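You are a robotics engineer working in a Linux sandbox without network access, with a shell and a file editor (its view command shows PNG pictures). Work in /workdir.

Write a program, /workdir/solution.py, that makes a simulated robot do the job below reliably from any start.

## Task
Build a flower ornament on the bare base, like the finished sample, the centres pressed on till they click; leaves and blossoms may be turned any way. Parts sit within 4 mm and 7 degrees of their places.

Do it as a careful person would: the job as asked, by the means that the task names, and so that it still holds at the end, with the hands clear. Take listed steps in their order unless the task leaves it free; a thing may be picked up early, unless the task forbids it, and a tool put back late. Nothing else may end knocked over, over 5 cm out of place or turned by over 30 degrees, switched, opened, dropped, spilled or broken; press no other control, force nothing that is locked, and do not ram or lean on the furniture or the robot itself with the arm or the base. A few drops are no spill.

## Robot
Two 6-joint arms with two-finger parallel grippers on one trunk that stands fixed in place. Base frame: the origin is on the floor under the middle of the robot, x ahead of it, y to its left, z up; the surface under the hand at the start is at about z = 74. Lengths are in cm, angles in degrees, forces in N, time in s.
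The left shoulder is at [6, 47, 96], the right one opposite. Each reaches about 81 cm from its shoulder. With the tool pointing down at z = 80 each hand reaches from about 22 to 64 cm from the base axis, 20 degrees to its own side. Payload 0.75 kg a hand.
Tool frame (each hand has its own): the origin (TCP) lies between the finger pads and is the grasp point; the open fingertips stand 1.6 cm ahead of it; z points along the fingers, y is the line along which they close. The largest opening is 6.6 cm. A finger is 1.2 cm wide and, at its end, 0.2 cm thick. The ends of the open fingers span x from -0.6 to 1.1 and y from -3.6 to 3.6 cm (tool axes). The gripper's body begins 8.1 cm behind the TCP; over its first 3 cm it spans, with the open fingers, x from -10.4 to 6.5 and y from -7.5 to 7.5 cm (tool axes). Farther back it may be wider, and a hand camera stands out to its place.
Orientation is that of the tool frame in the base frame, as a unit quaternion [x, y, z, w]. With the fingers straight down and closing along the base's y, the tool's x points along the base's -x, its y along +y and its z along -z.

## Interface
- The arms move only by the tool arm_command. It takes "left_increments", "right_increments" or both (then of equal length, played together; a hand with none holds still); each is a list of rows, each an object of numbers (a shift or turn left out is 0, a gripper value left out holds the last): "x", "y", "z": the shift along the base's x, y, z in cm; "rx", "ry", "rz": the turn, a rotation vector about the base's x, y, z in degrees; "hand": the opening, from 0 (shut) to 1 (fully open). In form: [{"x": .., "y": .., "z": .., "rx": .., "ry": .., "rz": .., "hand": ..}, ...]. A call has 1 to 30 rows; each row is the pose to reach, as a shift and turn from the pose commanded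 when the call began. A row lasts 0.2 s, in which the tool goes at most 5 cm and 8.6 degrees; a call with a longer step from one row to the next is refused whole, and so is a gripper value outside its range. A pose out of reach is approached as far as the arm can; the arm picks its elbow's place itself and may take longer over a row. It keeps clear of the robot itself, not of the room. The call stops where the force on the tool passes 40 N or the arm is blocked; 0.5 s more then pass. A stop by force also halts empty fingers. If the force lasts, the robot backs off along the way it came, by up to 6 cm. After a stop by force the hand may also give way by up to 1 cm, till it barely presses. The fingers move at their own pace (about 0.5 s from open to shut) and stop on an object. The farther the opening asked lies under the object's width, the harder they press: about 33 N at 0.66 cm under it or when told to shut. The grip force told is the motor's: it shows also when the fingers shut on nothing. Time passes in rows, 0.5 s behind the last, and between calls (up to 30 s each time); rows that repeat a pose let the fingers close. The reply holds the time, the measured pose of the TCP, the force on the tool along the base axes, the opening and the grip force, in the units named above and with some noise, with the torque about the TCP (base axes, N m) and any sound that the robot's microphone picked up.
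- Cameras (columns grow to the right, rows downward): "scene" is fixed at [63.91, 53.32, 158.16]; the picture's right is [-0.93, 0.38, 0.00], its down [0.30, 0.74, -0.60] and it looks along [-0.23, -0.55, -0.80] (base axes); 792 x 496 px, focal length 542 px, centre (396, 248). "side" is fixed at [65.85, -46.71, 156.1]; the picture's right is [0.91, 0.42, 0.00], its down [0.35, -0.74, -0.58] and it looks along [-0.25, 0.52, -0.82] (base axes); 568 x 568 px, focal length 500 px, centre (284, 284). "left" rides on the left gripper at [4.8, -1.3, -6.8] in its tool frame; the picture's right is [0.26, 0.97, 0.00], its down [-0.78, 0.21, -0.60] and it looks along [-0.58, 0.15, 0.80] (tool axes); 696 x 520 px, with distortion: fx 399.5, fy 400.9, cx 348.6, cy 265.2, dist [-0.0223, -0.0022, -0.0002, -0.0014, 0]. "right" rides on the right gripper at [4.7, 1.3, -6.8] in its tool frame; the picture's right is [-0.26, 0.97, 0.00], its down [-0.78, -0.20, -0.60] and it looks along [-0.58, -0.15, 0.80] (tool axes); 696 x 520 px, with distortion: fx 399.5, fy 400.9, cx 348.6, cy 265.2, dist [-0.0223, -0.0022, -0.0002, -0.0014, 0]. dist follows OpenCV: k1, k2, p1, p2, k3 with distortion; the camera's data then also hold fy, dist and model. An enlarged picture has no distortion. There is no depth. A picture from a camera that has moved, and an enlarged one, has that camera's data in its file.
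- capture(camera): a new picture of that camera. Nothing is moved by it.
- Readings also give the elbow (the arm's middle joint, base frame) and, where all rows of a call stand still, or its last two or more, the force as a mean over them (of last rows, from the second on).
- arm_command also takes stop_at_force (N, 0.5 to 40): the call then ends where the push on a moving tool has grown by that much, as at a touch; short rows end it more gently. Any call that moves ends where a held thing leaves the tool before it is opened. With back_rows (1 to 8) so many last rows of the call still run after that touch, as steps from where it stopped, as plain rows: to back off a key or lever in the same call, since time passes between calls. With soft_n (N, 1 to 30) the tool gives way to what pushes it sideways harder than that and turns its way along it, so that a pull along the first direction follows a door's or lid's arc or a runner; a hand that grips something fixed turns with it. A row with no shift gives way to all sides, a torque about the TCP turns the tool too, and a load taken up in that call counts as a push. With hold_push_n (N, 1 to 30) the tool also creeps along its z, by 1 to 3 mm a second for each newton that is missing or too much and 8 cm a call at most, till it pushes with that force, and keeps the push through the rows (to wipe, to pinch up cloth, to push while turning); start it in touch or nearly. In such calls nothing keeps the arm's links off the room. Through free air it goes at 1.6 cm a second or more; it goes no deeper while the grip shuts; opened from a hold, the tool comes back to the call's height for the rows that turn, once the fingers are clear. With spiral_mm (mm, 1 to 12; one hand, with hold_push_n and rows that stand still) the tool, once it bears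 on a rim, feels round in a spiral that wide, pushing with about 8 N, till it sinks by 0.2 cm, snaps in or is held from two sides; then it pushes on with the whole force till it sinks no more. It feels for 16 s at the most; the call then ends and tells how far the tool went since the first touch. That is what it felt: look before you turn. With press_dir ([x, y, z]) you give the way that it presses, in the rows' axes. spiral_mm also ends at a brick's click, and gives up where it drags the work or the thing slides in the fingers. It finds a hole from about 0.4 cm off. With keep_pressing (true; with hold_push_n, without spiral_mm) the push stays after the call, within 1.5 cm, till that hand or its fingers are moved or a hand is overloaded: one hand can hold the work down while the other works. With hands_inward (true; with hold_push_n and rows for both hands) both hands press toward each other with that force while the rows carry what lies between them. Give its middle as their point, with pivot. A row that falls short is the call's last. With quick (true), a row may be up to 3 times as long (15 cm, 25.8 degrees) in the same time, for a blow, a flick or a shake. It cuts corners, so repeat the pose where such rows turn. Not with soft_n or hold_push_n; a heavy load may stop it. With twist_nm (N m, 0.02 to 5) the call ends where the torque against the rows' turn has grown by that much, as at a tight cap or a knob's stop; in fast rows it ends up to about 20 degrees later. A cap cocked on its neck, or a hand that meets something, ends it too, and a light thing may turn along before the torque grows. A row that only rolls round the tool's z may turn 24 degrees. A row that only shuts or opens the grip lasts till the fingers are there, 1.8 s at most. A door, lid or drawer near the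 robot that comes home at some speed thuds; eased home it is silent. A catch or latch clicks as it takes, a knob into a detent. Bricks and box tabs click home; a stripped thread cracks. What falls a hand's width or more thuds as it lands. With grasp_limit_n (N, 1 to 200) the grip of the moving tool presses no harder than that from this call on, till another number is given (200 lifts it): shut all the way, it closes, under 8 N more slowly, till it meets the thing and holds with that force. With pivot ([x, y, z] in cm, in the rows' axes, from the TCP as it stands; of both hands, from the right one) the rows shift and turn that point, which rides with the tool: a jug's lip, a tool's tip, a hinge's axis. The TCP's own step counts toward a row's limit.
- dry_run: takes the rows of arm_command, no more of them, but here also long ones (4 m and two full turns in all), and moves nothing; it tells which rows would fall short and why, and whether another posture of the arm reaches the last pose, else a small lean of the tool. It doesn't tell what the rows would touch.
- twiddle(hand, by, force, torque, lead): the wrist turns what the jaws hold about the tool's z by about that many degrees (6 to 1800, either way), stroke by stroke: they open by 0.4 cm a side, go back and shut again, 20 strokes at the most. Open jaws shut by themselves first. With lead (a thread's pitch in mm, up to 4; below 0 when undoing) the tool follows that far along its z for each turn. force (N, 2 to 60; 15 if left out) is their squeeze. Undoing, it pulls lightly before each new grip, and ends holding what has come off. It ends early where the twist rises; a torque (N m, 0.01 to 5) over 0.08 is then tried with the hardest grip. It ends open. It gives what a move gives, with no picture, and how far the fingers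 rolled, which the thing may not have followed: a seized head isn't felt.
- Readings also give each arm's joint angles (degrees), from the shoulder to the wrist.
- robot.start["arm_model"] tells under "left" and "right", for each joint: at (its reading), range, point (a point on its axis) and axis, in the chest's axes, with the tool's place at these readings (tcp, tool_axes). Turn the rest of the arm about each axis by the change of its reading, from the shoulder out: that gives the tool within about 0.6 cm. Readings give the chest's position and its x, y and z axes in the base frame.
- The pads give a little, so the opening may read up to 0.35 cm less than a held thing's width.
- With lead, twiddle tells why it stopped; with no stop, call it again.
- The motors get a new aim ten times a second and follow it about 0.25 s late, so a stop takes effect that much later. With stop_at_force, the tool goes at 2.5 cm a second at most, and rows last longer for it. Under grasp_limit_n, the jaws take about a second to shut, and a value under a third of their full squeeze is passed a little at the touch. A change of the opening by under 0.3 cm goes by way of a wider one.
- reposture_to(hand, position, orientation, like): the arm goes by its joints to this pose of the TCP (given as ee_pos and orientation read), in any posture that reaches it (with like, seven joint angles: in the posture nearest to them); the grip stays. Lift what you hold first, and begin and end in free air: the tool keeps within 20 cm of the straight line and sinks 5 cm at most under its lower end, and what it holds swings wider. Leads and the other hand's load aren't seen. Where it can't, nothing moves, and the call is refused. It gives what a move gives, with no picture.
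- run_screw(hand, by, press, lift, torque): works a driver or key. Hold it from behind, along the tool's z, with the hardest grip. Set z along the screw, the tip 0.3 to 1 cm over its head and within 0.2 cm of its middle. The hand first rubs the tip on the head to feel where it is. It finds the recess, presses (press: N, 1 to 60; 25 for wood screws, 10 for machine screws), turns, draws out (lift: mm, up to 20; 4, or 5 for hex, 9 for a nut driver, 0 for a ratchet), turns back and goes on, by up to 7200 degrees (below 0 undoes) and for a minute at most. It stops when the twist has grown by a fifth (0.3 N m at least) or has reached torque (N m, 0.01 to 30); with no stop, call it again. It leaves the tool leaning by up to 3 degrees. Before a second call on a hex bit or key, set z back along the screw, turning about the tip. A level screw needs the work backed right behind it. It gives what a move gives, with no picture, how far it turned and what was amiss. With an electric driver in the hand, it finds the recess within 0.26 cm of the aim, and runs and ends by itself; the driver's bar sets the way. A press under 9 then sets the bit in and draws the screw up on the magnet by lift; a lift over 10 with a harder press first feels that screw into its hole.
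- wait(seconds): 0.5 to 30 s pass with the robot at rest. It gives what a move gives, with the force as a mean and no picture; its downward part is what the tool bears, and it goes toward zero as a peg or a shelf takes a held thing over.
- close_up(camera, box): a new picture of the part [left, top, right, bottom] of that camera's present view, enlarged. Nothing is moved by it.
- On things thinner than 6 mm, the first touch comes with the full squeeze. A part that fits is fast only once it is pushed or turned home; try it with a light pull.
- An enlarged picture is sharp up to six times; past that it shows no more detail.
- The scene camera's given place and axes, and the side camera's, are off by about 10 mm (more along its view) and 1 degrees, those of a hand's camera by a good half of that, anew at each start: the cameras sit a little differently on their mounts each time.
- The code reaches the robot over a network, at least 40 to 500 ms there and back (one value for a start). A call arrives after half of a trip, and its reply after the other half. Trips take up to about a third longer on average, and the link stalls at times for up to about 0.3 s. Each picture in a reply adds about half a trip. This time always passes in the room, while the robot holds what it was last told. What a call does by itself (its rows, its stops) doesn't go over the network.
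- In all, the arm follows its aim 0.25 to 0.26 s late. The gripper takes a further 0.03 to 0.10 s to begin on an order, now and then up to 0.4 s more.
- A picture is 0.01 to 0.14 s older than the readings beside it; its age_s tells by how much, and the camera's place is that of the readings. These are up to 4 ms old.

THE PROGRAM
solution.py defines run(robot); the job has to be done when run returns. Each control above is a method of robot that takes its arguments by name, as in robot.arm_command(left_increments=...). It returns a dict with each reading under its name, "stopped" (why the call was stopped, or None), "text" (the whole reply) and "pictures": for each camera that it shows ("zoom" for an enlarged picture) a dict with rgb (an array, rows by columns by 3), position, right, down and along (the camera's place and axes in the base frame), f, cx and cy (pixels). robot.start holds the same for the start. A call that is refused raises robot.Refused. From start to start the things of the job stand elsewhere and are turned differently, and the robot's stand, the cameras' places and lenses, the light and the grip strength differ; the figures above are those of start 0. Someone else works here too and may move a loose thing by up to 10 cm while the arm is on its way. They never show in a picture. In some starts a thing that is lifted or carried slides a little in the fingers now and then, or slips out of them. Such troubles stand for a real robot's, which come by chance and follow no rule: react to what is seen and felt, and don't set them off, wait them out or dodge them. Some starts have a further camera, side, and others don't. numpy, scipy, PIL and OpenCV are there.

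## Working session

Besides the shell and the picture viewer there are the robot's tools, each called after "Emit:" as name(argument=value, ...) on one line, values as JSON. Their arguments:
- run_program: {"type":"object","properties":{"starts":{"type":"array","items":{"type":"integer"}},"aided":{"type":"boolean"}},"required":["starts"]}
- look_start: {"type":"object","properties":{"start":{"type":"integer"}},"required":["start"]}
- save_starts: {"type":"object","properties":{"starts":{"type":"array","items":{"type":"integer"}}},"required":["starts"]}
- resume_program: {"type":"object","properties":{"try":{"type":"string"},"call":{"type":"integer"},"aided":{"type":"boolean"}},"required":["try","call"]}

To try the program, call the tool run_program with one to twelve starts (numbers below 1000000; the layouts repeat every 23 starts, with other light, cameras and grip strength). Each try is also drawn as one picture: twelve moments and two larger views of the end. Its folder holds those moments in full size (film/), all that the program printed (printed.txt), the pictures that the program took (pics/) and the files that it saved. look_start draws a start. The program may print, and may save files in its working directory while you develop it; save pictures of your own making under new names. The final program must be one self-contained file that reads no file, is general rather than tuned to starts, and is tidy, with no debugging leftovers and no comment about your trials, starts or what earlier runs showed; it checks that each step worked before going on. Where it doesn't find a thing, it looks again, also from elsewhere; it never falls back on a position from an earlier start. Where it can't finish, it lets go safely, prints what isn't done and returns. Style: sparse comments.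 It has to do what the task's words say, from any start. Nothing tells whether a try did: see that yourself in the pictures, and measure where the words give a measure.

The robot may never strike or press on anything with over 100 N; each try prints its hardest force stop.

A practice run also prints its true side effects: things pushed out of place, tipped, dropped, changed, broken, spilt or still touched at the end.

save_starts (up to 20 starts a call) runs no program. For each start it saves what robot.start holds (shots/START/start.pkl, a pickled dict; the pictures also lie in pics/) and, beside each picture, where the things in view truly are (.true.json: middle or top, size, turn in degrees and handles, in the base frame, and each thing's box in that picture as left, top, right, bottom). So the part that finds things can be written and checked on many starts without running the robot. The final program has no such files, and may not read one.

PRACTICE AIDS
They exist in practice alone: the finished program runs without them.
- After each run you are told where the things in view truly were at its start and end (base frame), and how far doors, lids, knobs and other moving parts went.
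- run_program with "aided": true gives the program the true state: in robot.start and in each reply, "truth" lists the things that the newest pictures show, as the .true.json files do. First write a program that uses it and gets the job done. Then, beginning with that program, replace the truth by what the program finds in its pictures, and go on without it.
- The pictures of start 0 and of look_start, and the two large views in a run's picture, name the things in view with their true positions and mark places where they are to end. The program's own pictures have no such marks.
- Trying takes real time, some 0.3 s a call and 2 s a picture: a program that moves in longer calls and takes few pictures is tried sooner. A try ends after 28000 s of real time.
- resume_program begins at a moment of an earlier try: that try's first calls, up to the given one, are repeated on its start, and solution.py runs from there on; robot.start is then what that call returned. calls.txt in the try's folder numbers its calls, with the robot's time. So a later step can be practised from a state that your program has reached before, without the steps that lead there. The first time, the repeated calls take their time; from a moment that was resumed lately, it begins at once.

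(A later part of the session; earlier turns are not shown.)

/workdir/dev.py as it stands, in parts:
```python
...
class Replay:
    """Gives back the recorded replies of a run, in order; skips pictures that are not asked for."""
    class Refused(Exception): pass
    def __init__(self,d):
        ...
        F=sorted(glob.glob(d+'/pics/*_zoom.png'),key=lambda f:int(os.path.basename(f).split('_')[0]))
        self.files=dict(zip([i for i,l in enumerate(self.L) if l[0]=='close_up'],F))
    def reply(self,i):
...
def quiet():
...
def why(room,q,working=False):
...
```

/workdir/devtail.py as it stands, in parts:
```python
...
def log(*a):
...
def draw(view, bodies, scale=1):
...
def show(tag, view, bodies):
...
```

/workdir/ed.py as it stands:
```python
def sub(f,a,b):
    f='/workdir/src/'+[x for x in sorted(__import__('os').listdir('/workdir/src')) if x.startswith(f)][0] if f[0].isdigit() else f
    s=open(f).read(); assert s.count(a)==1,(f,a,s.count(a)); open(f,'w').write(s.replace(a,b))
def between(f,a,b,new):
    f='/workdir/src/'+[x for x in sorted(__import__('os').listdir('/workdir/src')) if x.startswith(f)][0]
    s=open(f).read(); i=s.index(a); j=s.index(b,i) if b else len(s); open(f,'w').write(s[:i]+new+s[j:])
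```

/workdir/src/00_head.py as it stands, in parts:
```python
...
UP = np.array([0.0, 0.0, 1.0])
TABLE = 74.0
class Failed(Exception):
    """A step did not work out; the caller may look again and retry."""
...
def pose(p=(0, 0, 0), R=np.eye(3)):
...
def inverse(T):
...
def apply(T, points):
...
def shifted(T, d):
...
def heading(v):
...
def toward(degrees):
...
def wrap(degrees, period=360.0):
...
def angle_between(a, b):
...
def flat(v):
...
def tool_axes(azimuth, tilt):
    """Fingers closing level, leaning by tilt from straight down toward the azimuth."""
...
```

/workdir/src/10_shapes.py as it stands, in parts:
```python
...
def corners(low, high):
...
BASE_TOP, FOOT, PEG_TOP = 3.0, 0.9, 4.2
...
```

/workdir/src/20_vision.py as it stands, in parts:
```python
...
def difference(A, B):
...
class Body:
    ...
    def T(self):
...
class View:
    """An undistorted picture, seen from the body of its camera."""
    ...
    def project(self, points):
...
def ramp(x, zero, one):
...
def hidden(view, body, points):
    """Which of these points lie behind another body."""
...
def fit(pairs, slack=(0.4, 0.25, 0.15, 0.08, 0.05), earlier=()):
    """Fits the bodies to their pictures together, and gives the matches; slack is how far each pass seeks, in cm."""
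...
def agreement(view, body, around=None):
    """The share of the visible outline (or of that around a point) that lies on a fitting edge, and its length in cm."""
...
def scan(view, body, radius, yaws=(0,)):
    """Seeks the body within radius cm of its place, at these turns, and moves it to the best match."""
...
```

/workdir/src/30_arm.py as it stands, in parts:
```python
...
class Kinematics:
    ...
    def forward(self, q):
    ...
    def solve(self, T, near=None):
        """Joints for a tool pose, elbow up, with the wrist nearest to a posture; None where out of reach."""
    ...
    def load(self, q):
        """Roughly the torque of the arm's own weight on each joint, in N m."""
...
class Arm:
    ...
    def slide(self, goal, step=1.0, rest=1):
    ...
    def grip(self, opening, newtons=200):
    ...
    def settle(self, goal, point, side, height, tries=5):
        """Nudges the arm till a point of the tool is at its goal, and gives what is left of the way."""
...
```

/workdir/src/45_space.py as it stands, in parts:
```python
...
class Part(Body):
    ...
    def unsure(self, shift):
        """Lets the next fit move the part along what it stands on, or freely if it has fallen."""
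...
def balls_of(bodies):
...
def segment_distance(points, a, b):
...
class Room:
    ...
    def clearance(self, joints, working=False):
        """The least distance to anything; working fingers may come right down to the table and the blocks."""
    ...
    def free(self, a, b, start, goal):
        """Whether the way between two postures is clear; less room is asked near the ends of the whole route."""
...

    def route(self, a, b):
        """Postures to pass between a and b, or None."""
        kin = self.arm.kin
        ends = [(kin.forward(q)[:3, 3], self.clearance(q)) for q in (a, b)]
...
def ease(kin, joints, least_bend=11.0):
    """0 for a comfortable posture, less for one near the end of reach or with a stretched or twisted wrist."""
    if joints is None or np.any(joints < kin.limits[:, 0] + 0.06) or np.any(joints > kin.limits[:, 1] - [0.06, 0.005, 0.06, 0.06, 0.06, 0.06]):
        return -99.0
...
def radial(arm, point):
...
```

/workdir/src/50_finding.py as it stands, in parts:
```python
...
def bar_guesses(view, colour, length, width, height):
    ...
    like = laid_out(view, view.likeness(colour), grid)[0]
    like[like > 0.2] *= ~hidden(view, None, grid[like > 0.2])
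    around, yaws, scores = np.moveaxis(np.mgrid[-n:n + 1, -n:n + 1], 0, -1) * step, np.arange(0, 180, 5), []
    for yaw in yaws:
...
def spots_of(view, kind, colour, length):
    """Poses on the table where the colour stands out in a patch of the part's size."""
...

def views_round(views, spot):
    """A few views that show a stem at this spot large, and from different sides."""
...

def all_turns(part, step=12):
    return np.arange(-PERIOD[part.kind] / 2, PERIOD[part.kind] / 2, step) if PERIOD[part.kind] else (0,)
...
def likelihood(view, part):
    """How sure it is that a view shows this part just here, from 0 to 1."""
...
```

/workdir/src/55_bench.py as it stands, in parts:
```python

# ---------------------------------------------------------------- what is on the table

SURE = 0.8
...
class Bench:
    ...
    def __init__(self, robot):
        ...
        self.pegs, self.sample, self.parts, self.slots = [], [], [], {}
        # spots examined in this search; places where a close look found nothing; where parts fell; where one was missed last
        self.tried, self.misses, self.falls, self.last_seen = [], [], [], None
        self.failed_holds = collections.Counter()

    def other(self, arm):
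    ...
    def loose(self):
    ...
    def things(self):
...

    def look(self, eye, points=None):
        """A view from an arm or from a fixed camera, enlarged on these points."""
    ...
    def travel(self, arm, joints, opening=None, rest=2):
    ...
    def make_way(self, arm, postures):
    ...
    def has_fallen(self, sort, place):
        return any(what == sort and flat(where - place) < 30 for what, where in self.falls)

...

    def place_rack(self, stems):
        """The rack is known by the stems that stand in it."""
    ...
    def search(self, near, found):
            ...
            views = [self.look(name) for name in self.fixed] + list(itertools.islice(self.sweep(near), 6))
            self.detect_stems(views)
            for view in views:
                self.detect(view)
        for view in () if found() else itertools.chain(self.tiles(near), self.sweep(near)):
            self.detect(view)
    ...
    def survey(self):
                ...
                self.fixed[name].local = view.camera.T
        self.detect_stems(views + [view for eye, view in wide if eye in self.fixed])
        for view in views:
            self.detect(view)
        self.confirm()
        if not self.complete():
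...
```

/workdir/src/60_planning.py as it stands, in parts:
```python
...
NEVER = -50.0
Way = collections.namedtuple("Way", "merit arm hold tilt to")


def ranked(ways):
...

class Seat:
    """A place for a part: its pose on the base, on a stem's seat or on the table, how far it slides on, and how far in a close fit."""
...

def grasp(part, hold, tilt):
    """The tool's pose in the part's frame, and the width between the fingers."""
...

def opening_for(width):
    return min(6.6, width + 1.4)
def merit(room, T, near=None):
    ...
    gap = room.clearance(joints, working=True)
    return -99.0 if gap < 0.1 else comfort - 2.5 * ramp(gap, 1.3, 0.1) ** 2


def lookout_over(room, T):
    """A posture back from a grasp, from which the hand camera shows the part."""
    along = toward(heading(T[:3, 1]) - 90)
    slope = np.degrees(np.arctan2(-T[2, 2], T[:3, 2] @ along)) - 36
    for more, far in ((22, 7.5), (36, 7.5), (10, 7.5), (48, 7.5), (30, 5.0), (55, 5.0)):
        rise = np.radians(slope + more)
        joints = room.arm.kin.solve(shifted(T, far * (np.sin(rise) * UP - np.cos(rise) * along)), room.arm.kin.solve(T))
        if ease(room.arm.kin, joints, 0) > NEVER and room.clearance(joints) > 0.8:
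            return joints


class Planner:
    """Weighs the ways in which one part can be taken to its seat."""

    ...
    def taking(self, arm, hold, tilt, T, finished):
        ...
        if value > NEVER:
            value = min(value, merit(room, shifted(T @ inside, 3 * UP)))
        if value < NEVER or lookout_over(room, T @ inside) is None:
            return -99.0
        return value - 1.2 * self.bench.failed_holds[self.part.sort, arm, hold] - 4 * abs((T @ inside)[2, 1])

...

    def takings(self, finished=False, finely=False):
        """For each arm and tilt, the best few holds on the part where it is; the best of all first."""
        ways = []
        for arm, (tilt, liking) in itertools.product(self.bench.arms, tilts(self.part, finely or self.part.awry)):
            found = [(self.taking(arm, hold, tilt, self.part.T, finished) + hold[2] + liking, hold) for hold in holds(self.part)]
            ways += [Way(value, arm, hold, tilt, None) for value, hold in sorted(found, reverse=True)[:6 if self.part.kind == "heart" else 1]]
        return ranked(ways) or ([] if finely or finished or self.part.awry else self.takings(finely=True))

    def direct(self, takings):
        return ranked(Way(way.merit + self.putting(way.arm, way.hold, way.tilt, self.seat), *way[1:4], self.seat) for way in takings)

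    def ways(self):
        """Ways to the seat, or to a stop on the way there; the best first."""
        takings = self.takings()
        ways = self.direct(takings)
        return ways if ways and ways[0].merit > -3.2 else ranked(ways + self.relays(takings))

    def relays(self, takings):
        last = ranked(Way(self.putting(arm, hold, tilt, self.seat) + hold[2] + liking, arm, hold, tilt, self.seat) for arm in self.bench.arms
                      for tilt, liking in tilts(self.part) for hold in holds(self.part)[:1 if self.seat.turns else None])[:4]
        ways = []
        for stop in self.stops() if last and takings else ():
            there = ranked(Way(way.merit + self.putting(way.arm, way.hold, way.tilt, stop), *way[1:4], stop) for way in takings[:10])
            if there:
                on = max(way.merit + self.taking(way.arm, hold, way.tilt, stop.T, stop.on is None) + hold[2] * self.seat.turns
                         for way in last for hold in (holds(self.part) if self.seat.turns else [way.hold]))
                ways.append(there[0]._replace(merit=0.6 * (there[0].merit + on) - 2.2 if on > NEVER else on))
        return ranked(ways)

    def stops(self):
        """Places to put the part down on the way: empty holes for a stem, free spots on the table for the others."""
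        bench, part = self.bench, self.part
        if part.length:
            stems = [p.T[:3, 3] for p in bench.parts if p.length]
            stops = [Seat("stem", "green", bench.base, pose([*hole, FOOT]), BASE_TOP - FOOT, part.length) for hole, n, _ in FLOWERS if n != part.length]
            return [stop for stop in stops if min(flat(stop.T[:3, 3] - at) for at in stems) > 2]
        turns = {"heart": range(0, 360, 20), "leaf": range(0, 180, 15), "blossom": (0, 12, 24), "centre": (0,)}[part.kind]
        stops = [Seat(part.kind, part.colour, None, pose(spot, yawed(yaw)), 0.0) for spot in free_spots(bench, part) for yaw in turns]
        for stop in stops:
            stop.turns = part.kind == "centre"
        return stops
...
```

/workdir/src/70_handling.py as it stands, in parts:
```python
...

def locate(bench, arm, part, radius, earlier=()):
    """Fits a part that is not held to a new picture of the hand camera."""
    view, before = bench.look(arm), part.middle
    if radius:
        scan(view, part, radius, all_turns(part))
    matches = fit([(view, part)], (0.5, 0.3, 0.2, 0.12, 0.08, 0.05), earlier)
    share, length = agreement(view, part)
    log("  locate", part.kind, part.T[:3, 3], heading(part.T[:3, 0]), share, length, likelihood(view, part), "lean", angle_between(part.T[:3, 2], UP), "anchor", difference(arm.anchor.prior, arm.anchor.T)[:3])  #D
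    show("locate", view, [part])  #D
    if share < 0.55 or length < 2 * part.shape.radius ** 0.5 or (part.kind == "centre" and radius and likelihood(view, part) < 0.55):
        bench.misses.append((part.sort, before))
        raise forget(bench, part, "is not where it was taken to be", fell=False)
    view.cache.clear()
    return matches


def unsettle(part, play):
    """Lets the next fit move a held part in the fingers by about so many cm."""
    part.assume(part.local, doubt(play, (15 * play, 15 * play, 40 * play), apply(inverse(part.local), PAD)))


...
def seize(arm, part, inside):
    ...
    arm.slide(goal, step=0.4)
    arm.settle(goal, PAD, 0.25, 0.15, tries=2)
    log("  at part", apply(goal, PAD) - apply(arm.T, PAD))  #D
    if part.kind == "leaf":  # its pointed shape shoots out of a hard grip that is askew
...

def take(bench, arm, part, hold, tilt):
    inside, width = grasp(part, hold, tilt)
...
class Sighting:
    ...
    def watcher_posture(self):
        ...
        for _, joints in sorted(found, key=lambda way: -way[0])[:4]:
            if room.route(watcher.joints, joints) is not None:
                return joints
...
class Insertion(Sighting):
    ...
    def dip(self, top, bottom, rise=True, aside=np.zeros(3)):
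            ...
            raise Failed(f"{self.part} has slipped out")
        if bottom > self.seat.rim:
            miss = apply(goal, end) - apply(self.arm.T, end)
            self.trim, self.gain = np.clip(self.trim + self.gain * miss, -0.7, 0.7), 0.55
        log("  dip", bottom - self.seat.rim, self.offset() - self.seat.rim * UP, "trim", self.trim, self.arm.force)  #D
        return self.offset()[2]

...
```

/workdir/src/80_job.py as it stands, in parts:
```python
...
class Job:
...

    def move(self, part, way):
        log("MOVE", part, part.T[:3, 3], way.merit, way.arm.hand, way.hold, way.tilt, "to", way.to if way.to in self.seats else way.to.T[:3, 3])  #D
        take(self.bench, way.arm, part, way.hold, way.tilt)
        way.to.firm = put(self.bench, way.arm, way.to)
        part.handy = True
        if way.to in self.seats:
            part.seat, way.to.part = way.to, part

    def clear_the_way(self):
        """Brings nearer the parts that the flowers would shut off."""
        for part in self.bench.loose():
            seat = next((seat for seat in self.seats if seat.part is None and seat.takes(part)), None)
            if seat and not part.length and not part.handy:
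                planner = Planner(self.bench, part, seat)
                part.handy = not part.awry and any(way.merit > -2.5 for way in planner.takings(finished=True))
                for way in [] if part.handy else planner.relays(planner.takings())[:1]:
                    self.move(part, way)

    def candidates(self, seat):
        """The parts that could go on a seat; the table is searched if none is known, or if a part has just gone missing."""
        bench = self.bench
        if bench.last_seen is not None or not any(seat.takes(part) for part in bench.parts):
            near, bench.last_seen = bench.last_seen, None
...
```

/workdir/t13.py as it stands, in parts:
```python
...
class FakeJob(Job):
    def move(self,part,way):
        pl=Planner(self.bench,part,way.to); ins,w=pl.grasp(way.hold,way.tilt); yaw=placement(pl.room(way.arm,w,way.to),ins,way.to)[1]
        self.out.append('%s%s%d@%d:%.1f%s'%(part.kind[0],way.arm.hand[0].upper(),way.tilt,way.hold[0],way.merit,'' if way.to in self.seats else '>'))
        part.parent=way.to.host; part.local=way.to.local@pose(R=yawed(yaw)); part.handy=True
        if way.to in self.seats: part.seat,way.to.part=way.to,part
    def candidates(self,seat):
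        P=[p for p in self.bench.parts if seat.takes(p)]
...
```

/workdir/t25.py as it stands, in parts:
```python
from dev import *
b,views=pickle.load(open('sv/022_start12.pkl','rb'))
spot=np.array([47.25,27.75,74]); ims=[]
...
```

```bash
cd /workdir && cat > e1.py <<'E'
from ed import *
# varied views
between('50','def views_round(','def all_turns(','''def varied(options, count):
    """Of (worth, direction, thing), a few things of high worth whose directions differ."""
    chosen = []
    while options and len(chosen) < count:
        _, taken, best = max(options, key=lambda option: option[0])
        chosen.append(best)
        options = [(worth * (1 - 0.8 * np.exp(-(wrap(side - taken, 180) / 20) ** 2)), side, thing)
                   for worth, side, thing in options if thing is not best]
    return chosen


def views_round(views, spot):
    """A few views that show a stem at this spot large, and from different sides."""
    options = []
    for view in views:
        uv, depth = view.project(spot + np.outer([BASE_TOP, 16], UP))
        if view.inside(uv, 5).all() and depth.min() > 5:
            options.append((flat(uv[0] - uv[1]) ** 0.5, heading(spot - view.camera.T[:3, 3]), view))
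    return varied(options, 5)


''')
sub('55','''    def place_rack(self, stems):''','''    def find_stems(self, views):
        """Where these views leave a stem in doubt, the hands look at it from more sides."""
        self.detect_stems(views)
        doubtful = [p.T[:3, 3] for p in self.loose() if p.length and not p.fallen and p.score < SURE]
        if doubtful:
            place, options = np.mean(doubtful, 0), []
            for arm in self.arms:
                room = self.room(arm, alone=True)
                for joints, camera in self.lookouts[arm]:
                    seen, far = in_sight(camera, place + corners(np.array([-3, -3, 2]), np.array([3, 3, 15])))
                    if seen.all() and room.clearance(joints) > 3:
                        options.append((1 / far.mean(), heading(place - camera[:3, 3]), (arm, joints)))
            for arm, joints in varied(options, 4):
                self.travel(arm, joints)
                views = views + [self.look(arm)]
            self.detect_stems(views)

    def place_rack(self, stems):''')
sub('55','''            self.detect_stems(views)
            for view in views:
                self.detect(view)
        for view in () if''','''            self.find_stems(views)
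            for view in views:
                self.detect(view)
        for view in () if''')
sub('55','''        self.detect_stems(views + [view for eye, view in wide if eye in self.fixed])
        for view in views:
            self.detect(view)
''','''        self.find_stems(views + [view for eye, view in wide if eye in self.fixed])
        for view in views:
            self.detect(view)
        for arm in self.arms:
            self.park(arm)
''')
sub('55','''        # spots examined in this search; places where a close look found nothing; where parts fell; where one was missed last
        self.tried, self.misses, self.falls, self.last_seen = [], [], [], None
        self.failed_holds = collections.Counter()
''','''        # spots examined in this search; places where a close look found nothing; where parts fell; where one was missed last
        self.tried, self.misses, self.falls, self.last_seen = [], [], [], None
        self.setbacks = []
''')
sub('55','''    def look(self, eye, points=None):''','''    def setback(self, part, arm, tool):
        """How much it counts against this pose of the tool that like ones have failed on the part."""
        return sum(0.9 * np.exp(-(angle_between(tool[:3, 1], then[:3, 1]) / 18) ** 2) for sort, who, then in self.setbacks
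                   if sort == part.sort and who is arm and flat(tool[:3, 3] - then[:3, 3]) < 3.5)

    def look(self, eye, points=None):''')
# way out
sub('45','''    def route(self, a, b):
        """Postures to pass between a and b, or None."""
        kin = self.arm.kin''','''    def way_out(self, joints):
        """Small steps of single joints that lead up and away from what is close."""
        kin, path = self.arm.kin, [joints]
        steps = np.vstack([np.eye(6), -np.eye(6), np.zeros(6)]) * [0.02, 0.02, 0.025, 0.05, 0.04, 0.06]
        while len(path) < 20 and (len(path) < 6 or self.clearance(path[-1]) < 3):
            path.append(max(path[-1] + steps, key=lambda q: 0.3 * kin.forward(q)[2, 3] - 4 * np.exp(-self.clearance(q)) + 0.1 * ease(kin, q, 0)))
        return path[1:]

    def route(self, a, b):
        """Postures to pass between a and b, or None."""
        way = self.plain_route(a, b)
        if way is None:
            out, back = self.way_out(a), self.way_out(b)[::-1]
            between = self.plain_route(out[-1], back[0])
            way = None if between is None else out + between + back
        return way

    def plain_route(self, a, b):
        kin = self.arm.kin''')
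sub('70','if room.route(watcher.joints, joints) is not None:','if room.plain_route(watcher.joints, joints) is not None:')
# grasps
between('60','def grasp(part, hold, tilt):','def opening_for','''def grasp(part, hold, tilt, high=1.0):
    """The tool's pose in the part's frame, and the width between the fingers; leaning fingers may grip high, to clear more."""
    along, at, _ = hold
    R = tool_axes(along, tilt)
    if part.length:
        return pose((part.length - 3.7) * UP - R @ PAD, R), 1.17
    across = np.vstack(part.shape.pieces) @ R[:, 1]
    at += 0.3 * ramp(tilt, 5, 35) if part.kind == "leaf" else 0.12 * ramp(tilt, 30, 42)
    place = at * toward(along) + (across.max() + across.min()) / 2 * R[:, 1] - R @ PAD
    low, more = {"centre": (0.38, 0.12), "heart": (0.35, 0.23), "blossom": (0.25, 0.2), "leaf": (0.16, 0.1)}[part.kind]
    place[2] = low + more * high * (part.kind == "centre" or ramp(tilt, 33, 41)) - (FINGER_ENDS @ R[2]).min()
    return pose(place, R), float(np.ptp(across))


def hook(part, along, tilt):
    """The tool's pose in the part's frame, with a corner of the shut fingertips in its hole."""
    R = tool_axes(along, tilt)
    return pose(part.shape.holes[0].mean(0) - 0.3 * UP - R @ FINGER_ENDS[0], R)


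''')
sub('60','''    return -99.0 if gap < 0.1 else comfort - 2.5 * ramp(gap, 1.3, 0.1) ** 2''','''    return -99.0 if gap < -0.15 else comfort - 2.5 * ramp(gap, 1.3, 0.1) ** 2 - 4 * ramp(gap, 0.1, -0.15)''')
between('60','def lookout_over(room, T):','class Planner','''def lookout_over(room, T):
    """A posture back from a grasp, from which the hand camera shows the part and the way to it is free."""
    along, kin = toward(heading(T[:3, 1]) - 90), room.arm.kin
    slope, near = np.degrees(np.arctan2(-T[2, 2], T[:3, 2] @ along)) - 36, kin.solve(T)
    for more, far in ((22, 7.5), (36, 7.5), (10, 7.5), (48, 7.5), (30, 5.0), (55, 5.0)):
        rise = np.radians(slope + more)
        back = far * (np.sin(rise) * UP - np.cos(rise) * along)
        path = (kin.solve(shifted(T, share * back + (1 - share) * 2.2 * UP), near) for share in (1, 0.66, 0.33))
        if all(ease(kin, joints, 0) > NEVER and room.clearance(joints) > least for joints, least in zip(path, (0.8, 0.4, 0.2))):
            return kin.solve(shifted(T, back), near)


''')
sub('60','''            value = min(value, merit(room, shifted(T @ inside, 3 * UP)))
''','''            value = min(value, *(merit(room, shifted(T @ inside, up * UP)) for up in (1.5, 3)))
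''')
sub('60','''value - 1.2 * self.bench.failed_holds[self.part.sort, arm, hold] - 4''','''value - self.bench.setback(self.part, arm, T @ inside) - 4''')
between('60','    def takings(self, finished','    def relays(self','''    def takings(self, finished=False, finely=False):
        """For each arm and tilt, the best few holds on the part where it is; the best of all first."""
        ways = []
        for arm, (tilt, liking) in itertools.product(self.bench.arms, tilts(self.part, finely or self.part.awry)):
            found = [(self.taking(arm, hold, tilt, self.part.T, finished) + hold[2] + liking, hold) for hold in holds(self.part)]
            ways += [Way(value, arm, hold, tilt, None) for value, hold in sorted(found, reverse=True)[:6 if self.part.kind == "heart" else 1]]
        return ranked(ways) if best_merit(ways) > -4.5 or finely or finished or self.part.awry else self.takings(finely=True)

    def direct(self, takings):
        return ranked(Way(way.merit + self.putting(way.arm, way.hold, way.tilt, self.seat), *way[1:4], self.seat) for way in takings)

    def ways(self, to_seat=True):
        """Ways to the seat, or to a stop on the way there; the best first."""
        takings = self.takings()
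        ways = self.direct(takings) if to_seat else []
        if best_merit(ways) > -3.2:
            return ways
        return (self.drags(best_merit(takings)) if best_merit(takings) < -3.2 else []) or ranked(ways + self.relays(takings))

    def drags(self, to_beat):
        """Ways to draw the part along the table by its hole, to where it is easier to take."""
        part, ways = self.part, []
        if not part.shape.holes or part.awry or part.T[2, 3] > TABLE + 1:
            return ways
        place, others = part.T[:3, 3], balls_of([body for body in self.bench.things() if body is not part])
        nearest = min(self.bench.arms, key=lambda arm: flat(place - arm.kin.shoulder))
        for veer, far in itertools.product(range(-60, 61, 30), (2.0, 3.5, 5.0)):
            shift = -far * toward(radial(nearest, place) + veer)
            if segment_distance(others[:, :3] * [1, 1, 0], place * [1, 1, 0], (place + shift) * [1, 1, 0]).min() < part.shape.radius + 1.2:
                continue
            moved = copy.copy(part)
            moved.local = shifted(part.local, shift)
            hooks = ranked(self.hooking(arm, radial(arm, place) + side - heading(part.T[:3, 0]), tilt, shift) for arm in self.bench.arms
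                           for side, tilt in itertools.product(range(-30, 31, 10), range(26, 55, 4)))
            then = max(self.taking(arm, hold, tilt, moved.T, False) + hold[2] + liking for arm in self.bench.arms
                       for tilt, liking in tilts(part) for hold in holds(part)) if hooks else NEVER
            ways += [way._replace(merit=then + 0.3 * way.merit) for way in hooks[:1] if then + 0.3 * way.merit > to_beat]
        return ranked(ways)

    def hooking(self, arm, along, tilt, shift):
        room, tool = self.room(arm, 0.0), self.part.T @ hook(self.part, along, tilt)
        value = min(merit(room, shifted(tool, step)) for step in (0 * UP, 3 * UP, shift / 2, shift, shift + 3 * UP))
        if value > NEVER and lookout_over(room, tool) is None:
            value = -99.0
        return Way(value - self.bench.setback(self.part, arm, tool), arm, along, tilt, shift)

''')
sub('60','''class Seat:''','''def best_merit(ways):
    return max([NEVER] + [way.merit for way in ways])


class Seat:''')
sub('60','''            moved = copy.copy(part)
            moved.local = shifted(part.local, shift)
''','')
sub('60','self.taking(arm, hold, tilt, moved.T, False)','self.taking(arm, hold, tilt, shifted(part.T, shift), False)')
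sub('60','''Way = collections.namedtuple("Way", "merit arm hold tilt to")''','''Way = collections.namedtuple("Way", "merit arm hold tilt to")
Drag = collections.namedtuple("Drag", "merit arm along tilt shift")''')
sub('60','return Way(value - self.bench.setback(self.part, arm, tool), arm, along, tilt, shift)','return Drag(value - self.bench.setback(self.part, arm, tool), arm, along, tilt, shift)')
# handling
between('70','def locate(','def unsettle','''def locate(bench, arm, part, radius, earlier=()):
    """Fits a part that is not held to a new picture of the hand camera."""
    view, before = bench.look(arm), part.middle
    if radius:
        scan(view, part, radius, all_turns(part))
    matches = fit([(view, part)], (0.5, 0.3, 0.2, 0.12, 0.08, 0.05), earlier)
    (share, length), strain = agreement(view, part), np.linalg.norm(difference(arm.anchor.prior, arm.anchor.T)[:3])
    log("  locate", part.kind, part.T[:3, 3], heading(part.T[:3, 0]), share, length, likelihood(view, part), "lean", angle_between(part.T[:3, 2], UP), "anchor", difference(arm.anchor.prior, arm.anchor.T)[:3])  #D
    show("locate", view, [part])  #D
    if radius and part.kind == "centre":
        share = likelihood(view, part)
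    if share < (0.55 if radius else 0.35) or length < 2 * part.shape.radius ** 0.5 or strain > 0.95:
        arm.anchor = None
        bench.misses.append((part.sort, before))
        raise forget(bench, part, "is not where it was taken to be", fell=False)
    view.cache.clear()
    return matches


''')
sub('70','''    arm.settle(goal, PAD, 0.25, 0.15, tries=2)
''','''    leaning = inside[2, 2] > -0.8 and not part.length
    arm.settle(goal, PAD, 0.15 if leaning else 0.25, 0.11 if leaning else 0.15, tries=2 + 3 * leaning)
''')
between('70','def take(bench','# ------','''def approach(bench, arm, part, inside, opening):
    """Brings the fingers over a part, and finds it exactly; till it is struck out, this counts as a setback."""
    planned, room = part.T @ inside, bench.room(arm, opening, [part], alone=True)
    lookout = lookout_over(room, planned)
    bench.setbacks.append((part.sort, arm, planned))
    if lookout is None:
        raise Failed(f"there is no free way to {part}")
    bench.make_way(arm, [lookout, arm.kin.solve(planned)])
    bench.travel(arm, lookout, opening)
    part.unsure(0.8)
    matches = locate(bench, arm, part, 2.5)
    change, joints = difference(planned, part.T @ inside), arm.kin.solve(part.T @ inside)
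    if np.linalg.norm(change * [1, 1, 1, 4, 4, 4]) > 1.8 or joints is None or room.clearance(joints, working=True) < -0.3:
        bench.setbacks.pop()
        raise Failed(f"{part} lies otherwise than planned")
    arm.slide(shifted(inverse(arm.bias) @ part.T @ inside, 2.2 * UP), rest=2)
    locate(bench, arm, part, 0, matches)


def take(bench, arm, part, hold, tilt):
    inside, width = grasp(part, hold, tilt)
    approach(bench, arm, part, inside, opening_for(width))
    room = bench.room(arm, opening_for(width), [part], alone=True)
    lower = [grasp(part, hold, tilt, high)[0] for high in (0, 0.5) if tilt > 33]
    seize(arm, part, next((T for T in lower if merit(room, part.T @ T) > -4), inside))
    arm.slide(shifted(arm.T, (4.6 if part.length else 2.5) * UP), step=0.6)
    check_hold(bench, arm)
    bench.setbacks.pop()


def drag(bench, part, way):
    """Sets a corner of the shut fingertips in the part's hole and draws it along the table."""
    arm, inside, tip = way.arm, hook(part, way.along, way.tilt), FINGER_ENDS[0]
    approach(bench, arm, part, inside, opening_for(0))
    arm.grip(0)
    goal = shifted(inverse(arm.bias) @ part.T @ inside, -0.15 * UP)
    arm.settle(shifted(goal, 1.1 * UP), tip, 0.15, 0.3)
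    arm.slide(goal, step=0.3)
    log("  hooked", apply(goal, tip) - apply(arm.T, tip), arm.force)  #D
    arm.slide(shifted(goal, way.shift), step=0.4)
    log("  dragged", apply(goal, tip) + way.shift - apply(arm.T, tip), arm.force)  #D
    arm.slide(shifted(arm.T, 3 * UP), step=0.6)
    part.local = shifted(part.local, way.shift)
    part.unsure(0.8)
    locate(bench, arm, part, 4)


''')
sub('70','''        if bottom > self.seat.rim:
            miss = apply(goal, end) - apply(self.arm.T, end)
''','''        if bottom > self.seat.rim:
            miss = apply(goal, end) - apply(self.arm.T, end)
            if miss[2] < -1.1:
                raise Failed(f"something holds {self.part} up")
''')
between('80','    def move(self','    def candidates','''    def move(self, part, way):
        if isinstance(way, Drag):
            log("MOVE drag", part, part.T[:3, 3], way.merit, way.arm.hand, *way[2:])  #D
            return drag(self.bench, part, way)
        log("MOVE", part, part.T[:3, 3], way.merit, way.arm.hand, way.hold, way.tilt, "to", way.to if way.to in self.seats else way.to.T[:3, 3])  #D
        take(self.bench, way.arm, part, way.hold, way.tilt)
        way.to.firm = put(self.bench, way.arm, way.to)
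        part.handy = True
        if way.to in self.seats:
            part.seat, way.to.part = way.to, part

    def clear_the_way(self):
        """Brings nearer the parts that the flowers would shut off."""
        for part in self.bench.loose() * 2:
            seat = next((seat for seat in self.seats if seat.part is None and seat.takes(part)), None)
            if seat and not part.length and not part.handy:
                planner = Planner(self.bench, part, seat)
                part.handy = not part.awry and best_merit(planner.takings(finished=True)) > -2.5
                for way in [] if part.handy else planner.ways(to_seat=False)[:1]:
                    self.move(part, way)

''')
E
python3 e1.py && python3 - <<'E'
s=open('/workdir/t13.py').read()
s=s.replace('''    def move(self,part,way):
''','''    def move(self,part,way):
        if isinstance(way,Drag):
            self.out.append('DRAG%s%s%d%s:%.1f>'%(part.kind[0],way.arm.hand[0].upper(),way.tilt,way.shift[:2].round(1).tolist(),way.merit)); part.local=shifted(part.local,way.shift); return
''')
open('/workdir/t13.py','w').write(s)
E
(python3 t13.py 21 20 7 4 > a.txt & python3 t13.py 11 17 22 6 > b.txt; wait) 2>&1; cat a.txt b.txt
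```

```text
21 53s hR41@-68:-5.3> DRAGlL38[-1.8, -0.9]:-2.6> lR32@90:-3.9> lL32@207:-3.7> LEFT []
20 69s lL10@346:-4.1> DRAGlR50[-2.3, -4.5]:-2.4> lR32@270:-3.5> LEFT []
7 114s DRAGlR38[0.5, -5.0]:-3.0> bR32@252:-2.3> lR32@270:-4.0> cL26@0:-2.2> lL19@180:-2.3> cL32@324:-2.4> LEFT []
4 44s bR39@36:-4.5> cL19@132:-2.2> LEFT []
11 79s hR19@-90:-2.6> DRAGlL46[-0.1, 5.0]:-2.3> cL26@132:-2.3> sR63@156:-3.0 cL26@312:-2.2> lL42@90:-4.2> LEFT []
17 54s DRAGhL30[0.5, 5.0]:-1.2> hL32@-42:-2.8> bR26@108:-2.4> LEFT []
22 46s hR37@42:-2.9> lR32@40:-3.5> cR41@72:-4.5> LEFT []
6 61s bR26@0:-2.2> cL32@348:-2.8> cL37@24:-3.4> LEFT []
```

```bash
cd /workdir && python3 - <<'E'
from ed import *
sub('70','''    part.local = shifted(part.local, way.shift)
    part.unsure(0.8)
    locate(bench, arm, part, 4)
''','''    part.local = intended = shifted(part.local, way.shift)
    part.unsure(0.8)
    locate(bench, arm, part, 4)
    if flat(part.T[:3, 3] - intended[:3, 3]) < flat(way.shift) / 2:
        bench.setbacks.pop()
''')
E
cat > t27.py <<'E'
from t3 import *
import dev
dev.quiet()
b=fake(21); seats=seats_on(b.base); p=[p for p in b.parts if p.sort==('heart','red',None)][0]
pl=Planner(b,p,seats[0]); T=pl.takings(); print([(round(w.merit,1),w.hold,w.tilt) for w in T[:5]])
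print(p.shape.radius,[ (round(w.merit,1),)+w[2:] for w in pl.drags(-20)])
arm=b.arms[1]; place=p.T[:3,3]
for veer in (-60,-30,0,30,60):
  for far in (2,3.5):
    shift=-far*toward(radial(arm,place)+veer); others=balls_of([x for x in b.things() if x is not p])
    H=ranked(pl.hooking(arm,radial(arm,place)+side-heading(p.T[:3,0]),tilt,shift) for side,tilt in itertools.product(range(-30,31,10),range(26,55,4)))
    then=max((pl.taking(a,hold,tilt,shifted(p.T,shift),False)+hold[2]+lk,hold[0],tilt) for a in b.arms for tilt,lk in tilts(p) for hold in holds(p))
    print(veer,far,segment_distance(others[:,:3]*[1,1,0],place*[1,1,0],(place+shift)*[1,1,0]).min().round(1),[(round(w.merit,1),w.tilt) for w in H[:2]],then)
E
python3 t27.py
```

```text
[(np.float64(-4.7), (-68, np.float64(-0.64), -1.2), 41), (np.float64(-4.8), (-68, np.float64(-0.64), -1.2), 40), (np.float64(-5.0), (-68, np.float64(-0.64), -1.2), 42), (np.float64(-7.1), (-79, np.float64(-0.64), -0.6), 43), (np.float64(-7.4), (-68, np.float64(-0.64), -1.2), 43)]
2.4185455364955386 []
-60 2 4.6 [] (-99.00694444444444, 138, 26)
-60 3.5 3.3 [] (-99.00694444444444, 138, 26)
-30 2 4.5 [] (np.float64(-8.089198033496713), -79, 37)
-30 3.5 3.0 [] (-99.00694444444444, 138, 26)
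0 2 4.9 [] (np.float64(-5.946230275835036), -90, 37)
0 3.5 3.8 [] (np.float64(-6.884938250861169), -90, 32)
30 2 5.2 [] (np.float64(-3.689842435350593), -90, 42)
30 3.5 4.3 [] (np.float64(-2.9755494389693955), -90, 32)
60 2 4.8 [] (np.float64(-2.9985730498797873), -79, 37)
60 3.5 3.3 [] (np.float64(-4.376141673581516), -56, 42)
```

```bash
cd /workdir && cat > t27.py <<'E'
from t3 import *
import dev
dev.quiet()
b=fake(21); seats=seats_on(b.base); p=[p for p in b.parts if p.sort==('heart','red',None)][0]
pl=Planner(b,p,seats[0]); arm=b.arms[1]; place=p.T[:3,3]; room=pl.room(arm,0.0)
for side in (-10,0,10):
  for tilt in range(38,56,2):
    tool=p.T@hook(p,radial(arm,place)+side-heading(p.T[:3,0]),tilt); q=arm.kin.solve(tool)
    print(side,tilt,None if q is None else (np.degrees(q[:3]),round(ease(arm.kin,q),1),why(room,q,True)),lookout_over(room,tool) is not None)
E
python3 t27.py
```

```text
-10 38 (array([40.14, 76.36, 22.94]), -99.0, 'clear 1.03 box 10 gap 1.64 ball [56.6 -1.7 77.   0. ] floor box 19 1.03') True
-10 40 (array([40.27, 72.94, 30.78]), -99.0, 'clear 0.71 box 10 gap 1.48 ball [56.6 -1.7 77.   0. ] floor box 19 0.71') True
-10 42 (array([40.39, 70.8 , 36.1 ]), -99.0, 'clear 0.38 box 12 gap 1.30 ball [56.6 -1.7 77.   0. ] floor box 19 0.38') True
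-10 44 (array([40.51, 69.24, 40.32]), np.float64(-0.9), 'clear 0.04 box 12 gap 1.12 ball [56.6 -2.8 77.   0. ] floor box 19 0.04') True
-10 46 (array([40.63, 68.04, 43.84]), np.float64(-0.7), 'clear -0.30 box 12 gap 0.89 ball [56.6 -2.8 77.   0. ] floor box 19 -0.30') True
-10 48 (array([40.74, 67.11, 46.87]), np.float64(-0.6), 'clear -0.64 box 12 gap 0.67 ball [56.6 -2.8 77.   0. ] floor box 19 -0.64') True
-10 50 (array([40.86, 66.4 , 49.52]), np.float64(-0.8), 'clear -0.98 box 12 gap 0.45 ball [56.6 -2.8 77.   0. ] floor box 19 -0.98') True
-10 52 (array([40.97, 65.87, 51.85]), np.float64(-1.0), 'clear -1.33 box 12 gap 0.23 ball [56.6 -2.8 77.   0. ] floor box 19 -1.33') True
-10 54 (array([41.08, 65.5 , 53.91]), np.float64(-1.2), 'clear -1.69 box 12 gap 0.01 ball [56.6 -2.8 77.   0. ] floor box 19 -1.69') True
0 38 (array([38.06, 74.54, 26.63]), -99.0, 'clear 1.03 box 19 gap 1.40 ball [56.6 -7.5 77.   0. ] floor box 19 1.03') True
0 40 (array([38.06, 71.69, 33.33]), -99.0, 'clear 0.71 box 19 gap 1.19 ball [56.6 -7.5 77.   0. ] floor box 19 0.71') True
0 42 (array([38.06, 69.75, 38.27]), -99.0, 'clear 0.38 box 19 gap 1.00 ball [56.6 -7.5 77.   0. ] floor box 19 0.38') True
0 44 (array([38.06, 68.28, 42.29]), np.float64(-0.8), 'clear 0.04 box 19 gap 0.84 ball [56.6 -7.5 77.   0. ] floor box 19 0.04') True
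0 46 (array([38.06, 67.15, 45.7 ]), np.float64(-0.7), 'clear -0.30 box 19 gap 0.72 ball [56.6 -7.5 77.   0. ] floor box 19 -0.30') True
0 48 (array([38.06, 66.26, 48.66]), np.float64(-0.8), 'clear -0.64 box 19 gap 0.65 ball [56.6 -7.5 77.   0. ] floor box 19 -0.64') True
0 50 (array([38.06, 65.58, 51.26]), np.float64(-1.0), 'clear -0.98 box 12 gap 0.53 ball [56.6 -4.  77.   0. ] floor box 19 -0.98') True
0 52 (array([38.06, 65.07, 53.56]), -99.0, 'clear -1.33 box 12 gap 0.32 ball [56.6 -4.  77.   0. ] floor box 19 -1.33') True
0 54 (array([38.06, 64.71, 55.6 ]), -99.0, 'clear -1.69 box 12 gap 0.10 ball [56.6 -4.  77.   0. ] floor box 19 -1.69') True
10 38 (array([35.98, 76.36, 22.94]), -99.0, 'clear 1.03 box 19 gap 1.07 ball [56.6 -8.7 77.   0. ] floor box 19 1.03') True
10 40 (array([35.86, 72.94, 30.78]), -99.0, 'clear 0.71 box 19 gap 0.76 ball [56.6 -8.7 77.   0. ] floor box 19 0.71') True
10 42 (array([35.74, 70.8 , 36.1 ]), -99.0, 'clear 0.38 box 19 gap 0.47 ball [56.6 -8.7 77.   0. ] floor box 19 0.38') True
10 44 (array([35.62, 69.24, 40.32]), np.float64(-0.9), 'clear 0.04 box 19 gap 0.20 ball [56.6 -8.7 77.   0. ] floor box 19 0.04') True
10 46 (array([35.5 , 68.04, 43.84]), np.float64(-0.7), 'clear -0.30 box 19 gap -0.03 ball [56.6 -8.7 77.   0. ] floor box 19 -0.30') True
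10 48 (array([35.38, 67.11, 46.87]), np.float64(-0.6), 'clear -0.64 box 19 gap -0.22 ball [56.6 -8.7 77.   0. ] floor box 19 -0.64') True
10 50 (array([35.27, 66.4 , 49.52]), np.float64(-0.8), 'clear -0.98 box 19 gap -0.32 ball [56.6 -8.7 77.   0. ] floor box 19 -0.98') True
10 52 (array([35.15, 65.87, 51.85]), np.float64(-1.0), 'clear -1.33 box 19 gap -0.31 ball [56.6 -8.7 77.   0. ] floor box 19 -1.33') True
10 54 (array([35.04, 65.5 , 53.91]), np.float64(-1.2), 'clear -1.69 box 19 gap -0.19 ball [56.6 -8.7 77.   0. ] floor box 19 -1.69') True
```

```bash
cd /workdir && python3 - <<'E'
from ed import *
sub('60','itertools.product(range(-30, 31, 10), range(26, 55, 4)))','itertools.product(range(-24, 25, 12), range(26, 55, 2)))')
sub('45','[0.06, 0.005, 0.06, 0.06, 0.06, 0.06]):','[0.06, -0.006, 0.06, 0.06, 0.06, 0.06]):')
E
(python3 t13.py 21 20 7 4 0 1 2 3 5 8 9 > a.txt & python3 t13.py 11 17 22 6 10 12 13 14 15 16 18 19 > b.txt; wait) 2>&1; cat a.txt b.txt
```

```text
Still running in the background as job /tmp/bash_jobs.1000/ca08da3ebaa9 (pid 8135).
```

```bash
cd /workdir && sed -n '551,600p' runs/022_start12/log.txt | cut -c1-170; ls runs/022_start12 runs/022_start12/film; grep -n "spot the 1[35].6" runs/022_start12/log.txt | cut -c1-150 | head -20
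```

```text
[511 1037]   stem [47.25 27.75 74.  ] 13.60 [47.29 27.72] 0.96 3
[511 1037]   stem [47.25 27.75 74.  ] 15.60 [47.39 27.68] 0.87 3
[511 1037]   stem [49.25 30.5  74.  ] 13.60 [49.56 30.39] 0.27 3
[511 1037]   stem [49.25 30.5  74.  ] 15.60 [48.69 29.39] 0.34 3
[511 1037]   stem [40.   1.5 74. ] 13.60 [39.59  1.52] 0.06 4
[511 1037]   stem [40.   1.5 74. ] 15.60 [39.7  1.6] 0.05 4
[511 1037]   stem [51.5  33.25 74.  ] 13.60 [51.43 33.02] 0.16 3
[511 1037]   stem [51.5  33.25 74.  ] 15.60 [51.07 32.54] 0.13 3
[512 1043] MOVE the 13.6 cm stem [47.29 27.72 74.83] -0.08 left (192, 0.0, 0.0) 27 to the 13.6 cm stem
[514 1049]   locate stem [47.44 27.68 74.83] -0.00 0.95 18.02 0.62 lean 0.13 anchor [-0.02 -0.01 -0.01]
[516 1052]   locate stem [47.39 27.67 74.83] -0.00 0.92 17.31 0.58 lean 0.10 anchor [-0.05 -0.01 -0.07]
[518 1057]   at part [ 0.2  -0.04 -0.07]
[521 1061]   hold 1.07 [-0.03  0.01 -0.01  0.34 -0.21  1.4 ] [0.86]
[523 1067]   hold 1.07 [ 0.12  0.06  0.05  0.25 -0.59  1.05] [0.98]
[524 1067]   sight left [ 1.   16.95] 1.76 [0.81] [26.11] True off [ 0.31 -0.31  3.93] hand [ 0.02  0.01  0.    0.03 -0.1   0.93] lean [0. 0.]
[525 1067]   sight scene [ 0.87 11.91] 3.49 [0.87] [25.77] True off [ 0.1  -0.4   3.85] hand [-0.03 -0.02 -0.01 -0.04  0.07  3.35] lean [0. 0.]
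[526 1071]   dip 0.65 [0.09 0.17 0.61] trim [ 0.16 -0.05  0.04] [0.2 0.9 0.8]
[527 1071]   sight left [ 1.   17.01] 1.86 [0.85] [28.78] True off [0.33 0.15 2.72] hand [ 0.05  0.02  0.01  0.07 -0.15 -0.34] lean [0. 0.]
[528 1071]   sight scene [ 0.85 11.58] 3.42 [0.89] [25.72] True off [0.09 0.11 2.68] hand [ 0.04  0.01 -0.01  0.09 -0.29  1.19] lean [0. 0.]
[529 1075]   dip 0.50 [0.11 0.04 0.43] trim [ 0.18 -0.11  0.08] [ 0.9 -1.1  0.7]
[530 1078]   dip -0.50 [-0.3  -0.1  -0.13] trim [ 0.18 -0.11  0.08] [-0.8  0.2  5.2]
[531 1080]   dip 0.60 [-0.1   0.07  0.56] trim [ 0.21 -0.05  0.1 ] [-0.5  0.3  1.6]
[532 1080]   sight left [ 0.99 16.99] 1.97 [0.86] [28.49] True off [ 0.04 -0.03  2.66] hand [-0.09  0.01  0.02  0.04  0.66 -0.54] lean [0. 0.]
[533 1080]   sight scene [ 0.86 12.26] 3.37 [0.89] [26.23] True off [-0.22 -0.09  2.67] hand [-0.27 -0.03 -0.02 -0.07  1.09  1.24] lean [0. 0.]
[534 1084]   dip 0.50 [-0.02 -0.1   0.37] trim [ 0.16 -0.03  0.17] [ 0.6 -1.1  1.1]
[535 1087]   dip -0.50 [ 0.06  0.12 -0.4 ] trim [ 0.16 -0.03  0.17] [ 0.9 -0.6  1.2]
[536 1089]   dip -1.60 [ 0.05  0.08 -1.55] trim [ 0.16 -0.03  0.17] [0.1 0.4 1.4]
[537 1090]   dip -2.35 [-0.04  0.03 -2.22] trim [ 0.16 -0.03  0.17] [-0.9  0.8  3.9]
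[541 1095]   inspect 0.94 13.11 0.06 lean [0.17 0.21] [0. 0.] [ 1.   13.11  0.85  9.22]
[541 1095] MOVE the green leaf [54.88 23.7  73.96] -0.05 left (0, 0.0, 0.0) 19 to the leaf on the 13.6 cm stem
[543 1103]   locate leaf [54.79 23.76 73.95] 4.53 0.90 16.06 0.90 lean 0.17 anchor [-0.04 -0.01 -0.08]
[545 1106]   locate leaf [54.75 23.77 73.96] 4.62 0.91 15.07 0.91 lean 0.20 anchor [-0.02 -0.01 -0.02]
[546 1109]   at part [ 0.09  0.05 -0.02]
[550 1116]   hold 2.28 [ 0.09  0.04 -0.22 -1.07  5.78 -0.06] [0.62 0.61 0.58]
[552 1121]   hold 2.28 [-0.04 -0.02  0.27  1.08 -6.16 -0.11] [0.93]
[553 1121]   sight left [ 0.94 12.17] 11.50 [0.93] [7.72] True off [-0.19 -0.12  6.64] hand [-0.01 -0.    0.01  0.21 -0.67 -0.07] lean [-0.23 -0.01]
[555 1128]   sight right [0.59 9.  ] 5.33 [0.94] [18.92] True off [-0.34 -0.15  6.54] hand [ 0.05  0.01 -0.03  0.39 -1.31 -0.12] lean [-0.37  0.11]
[556 1131]   dip 2.54 [ 0.21 -0.03  2.67] trim [ 0.04 -0.17 -0.11] [ 0.2 -0.8  1.6]
[557 1131]   sight left [ 0.94 12.37] 11.67 [1.] [8.93] True off [ 0.3  -0.08  5.7 ] hand [-0.02 -0.01  0.02 -0.3   0.19 -0.19] lean [-0.33 -0.17]
[558 1131]   sight right [0.8  8.25] 6.56 [0.91] [18.63] True off [ 0.34 -0.08  5.79] hand [-0.06 -0.01  0.04 -0.17  0.74 -0.09] lean [-0.53 -0.27]
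[559 1136]   dip 0.50 [-0.02 -0.13  0.48] trim [-0.04 -0.18 -0.1 ] [0.  0.7 1.3]
[560 1138]   dip -0.50 [-0.03 -0.03 -0.44] trim [-0.04 -0.18 -0.1 ] [ 0.9 -1.4  1. ]
[561 1140]   dip -1.64 [-0.04 -0.02 -1.55] trim [-0.04 -0.18 -0.1 ] [0.  0.  1.6]
[562 1142]   dip -2.75 [-0.11  0.03 -2.78] trim [-0.04 -0.18 -0.1 ] [0.4 0.6 1. ]
[563 1144]   dip -3.22 [-0.21  0.   -3.03] trim [-0.04 -0.18 -0.1 ] [-0.5  0.3  3.8]
[564 1145]   straighten [0.04 0.26 0.  ]
[568 1150]   inspect 0.93 11.33 0.06 lean [-1.45 -1.12] [-0.71 -0.53] [ 0.94  8.68  0.93 11.33]
[568 1150] MOVE the purple blossom [ 32.46 -18.1   74.01] -0.96 right (252, -0.57, 0.0) 42 to the blossom on the 13.6 cm stem
[570 1158]   locate blossom [ 32.14 -18.08  74.  ] 6.77 0.99 17.93 0.99 lean 0.24 anchor [-0.06  0.03 -0.08]
[572 1162]   locate blossom [ 32.12 -18.1   74.  ] 6.69 0.97 17.74 0.97 lean 0.27 anchor [-0.11  0.03 -0.13]
runs/022_start12:
calls.txt
dbg
film
film.png
log.txt
pics
printed.txt
rec.pkl
solution.py

runs/022_start12/film:
00_0s.png
01_40s.png
02_133s.png
03_190s.png
04_274s.png
05_398s.png
06_616s.png
07_849s.png
08_1049s.png
09_1229s.png
10_1521s.png
11_1771s.png
646:[655 1327]   spot the 15.6 cm stem [76.31 -3.65 81.8 ] 160.00 0.02 7.24 0.04
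647:[669 1365]   spot the 15.6 cm stem [76.33 -3.72 81.8 ] 160.00 0.00 7.22 0.03
648:[671 1369]   spot the 15.6 cm stem [53.64 -5.33 81.81] 80.00 0.09 8.74 0.00
649:[697 1438]   spot the 15.6 cm stem [74.74 -2.68 81.77] 155.00 0.13 7.99 0.00
650:[697 1438]   spot the 15.6 cm stem [76.64 -8.38 81.81] 110.00 0.19 7.48 0.21
651:[699 1442]   spot the 15.6 cm stem [72.32 -1.85 81.71] 140.00 0.58 7.73 0.00
```

```bash
cd /workdir && python3 - <<'E'
from ed import *
sub('50','''    like[like > 0.2] *= ~hidden(view, None, grid[like > 0.2])
''','''    eye, lit = view.camera.T[:3, 3], like > 0.2
    like[lit] *= ~hidden(view, None, grid[lit] + (eye - grid[lit]) * BASE_TOP / (eye[2] - TABLE))
''')
sub('55','return any(what == sort and flat(where - place) < 30 for what, where in self.falls)','return any(what == sort and (sort[0] == "stem" or flat(where - place) < 30) for what, where in self.falls)')
E
cat > t21.py <<'E'
from dev import *
import dev
b,views=pickle.load(open('sv/022_start12.pkl','rb'))
R=Replay('runs/022_start12'); sort=('stem','green',15.6); b.falls.append((sort,np.zeros(3))); ims=[]
for i in range(648,700):
    name,kw,r=R.L[i]
    if name=='close_up' and kw['camera'] in b.fixed:
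        p=R.reply(i)['pictures']['zoom']; v=b.plain(View(p,b.fixed[kw['camera']],b.gain[kw['camera']],b.things()))
        for spot in spots_of(v,*sort):
            P=b.poses_at(v,sort,spot)
            if P:
                part=b.examine(v,sort,P)
                if part.score>0.3: ims.append(cv2.resize(draw(v,[part]),(696,520)))
print([ (t['name'],t['centre']) for t in R.L[690][2].get('truth') or [] if 'stem' in t['name']])
if ims: cv2.imwrite('o.png',np.hstack(ims[:3]))
E
python3 t21.py
```

```text
[656 0]   spot the 15.6 cm stem [44.67 -3.61 78.02] -49.44 84.15 10.87 0.72
[660 0]   spot the 15.6 cm stem [44.75 -3.53 78.2 ] -49.25 83.24 12.98 0.92
[660 0]   spot the 15.6 cm stem [ 61.27 -15.26  74.9 ] 70.00 87.98 13.23 0.00
[661 0]   spot the 15.6 cm stem [41.26  0.22 78.32] -50.50 81.62 12.79 0.41
[662 0]   spot the 15.6 cm stem [44.72 -3.54 78.16] -49.14 82.84 11.28 0.92
[662 0]   spot the 15.6 cm stem [ 61.27 -15.28  74.91] 70.00 88.05 11.49 0.00
[663 0]   spot the 15.6 cm stem [41.12  0.34 78.34] -50.63 97.12 13.81 0.43
[663 0]   spot the 15.6 cm stem [ 60.96 -15.39  74.88] 70.00 87.99 12.75 0.00
[664 0]   spot the 15.6 cm stem [44.8  -3.47 78.3 ] -48.96 82.15 15.29 0.93
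[666 0]   spot the 15.6 cm stem [44.72 -3.55 78.14] 119.48 90.22 11.61 0.84
[666 0]   spot the 15.6 cm stem [ 61.27 -15.27  74.91] 70.00 88.05 11.83 0.00
[667 0]   spot the 15.6 cm stem [ 60.74 -15.57  74.83] 70.00 88.18 12.60 0.00
[('short stem', [44.4, -6.5, 80.8]), ('tallest stem', [44.3, -3.9, 78.0]), ('shortest stem', [42.7, 7.4, 79.8]), ('tall stem', [41.5, 14.3, 81.8])]
```

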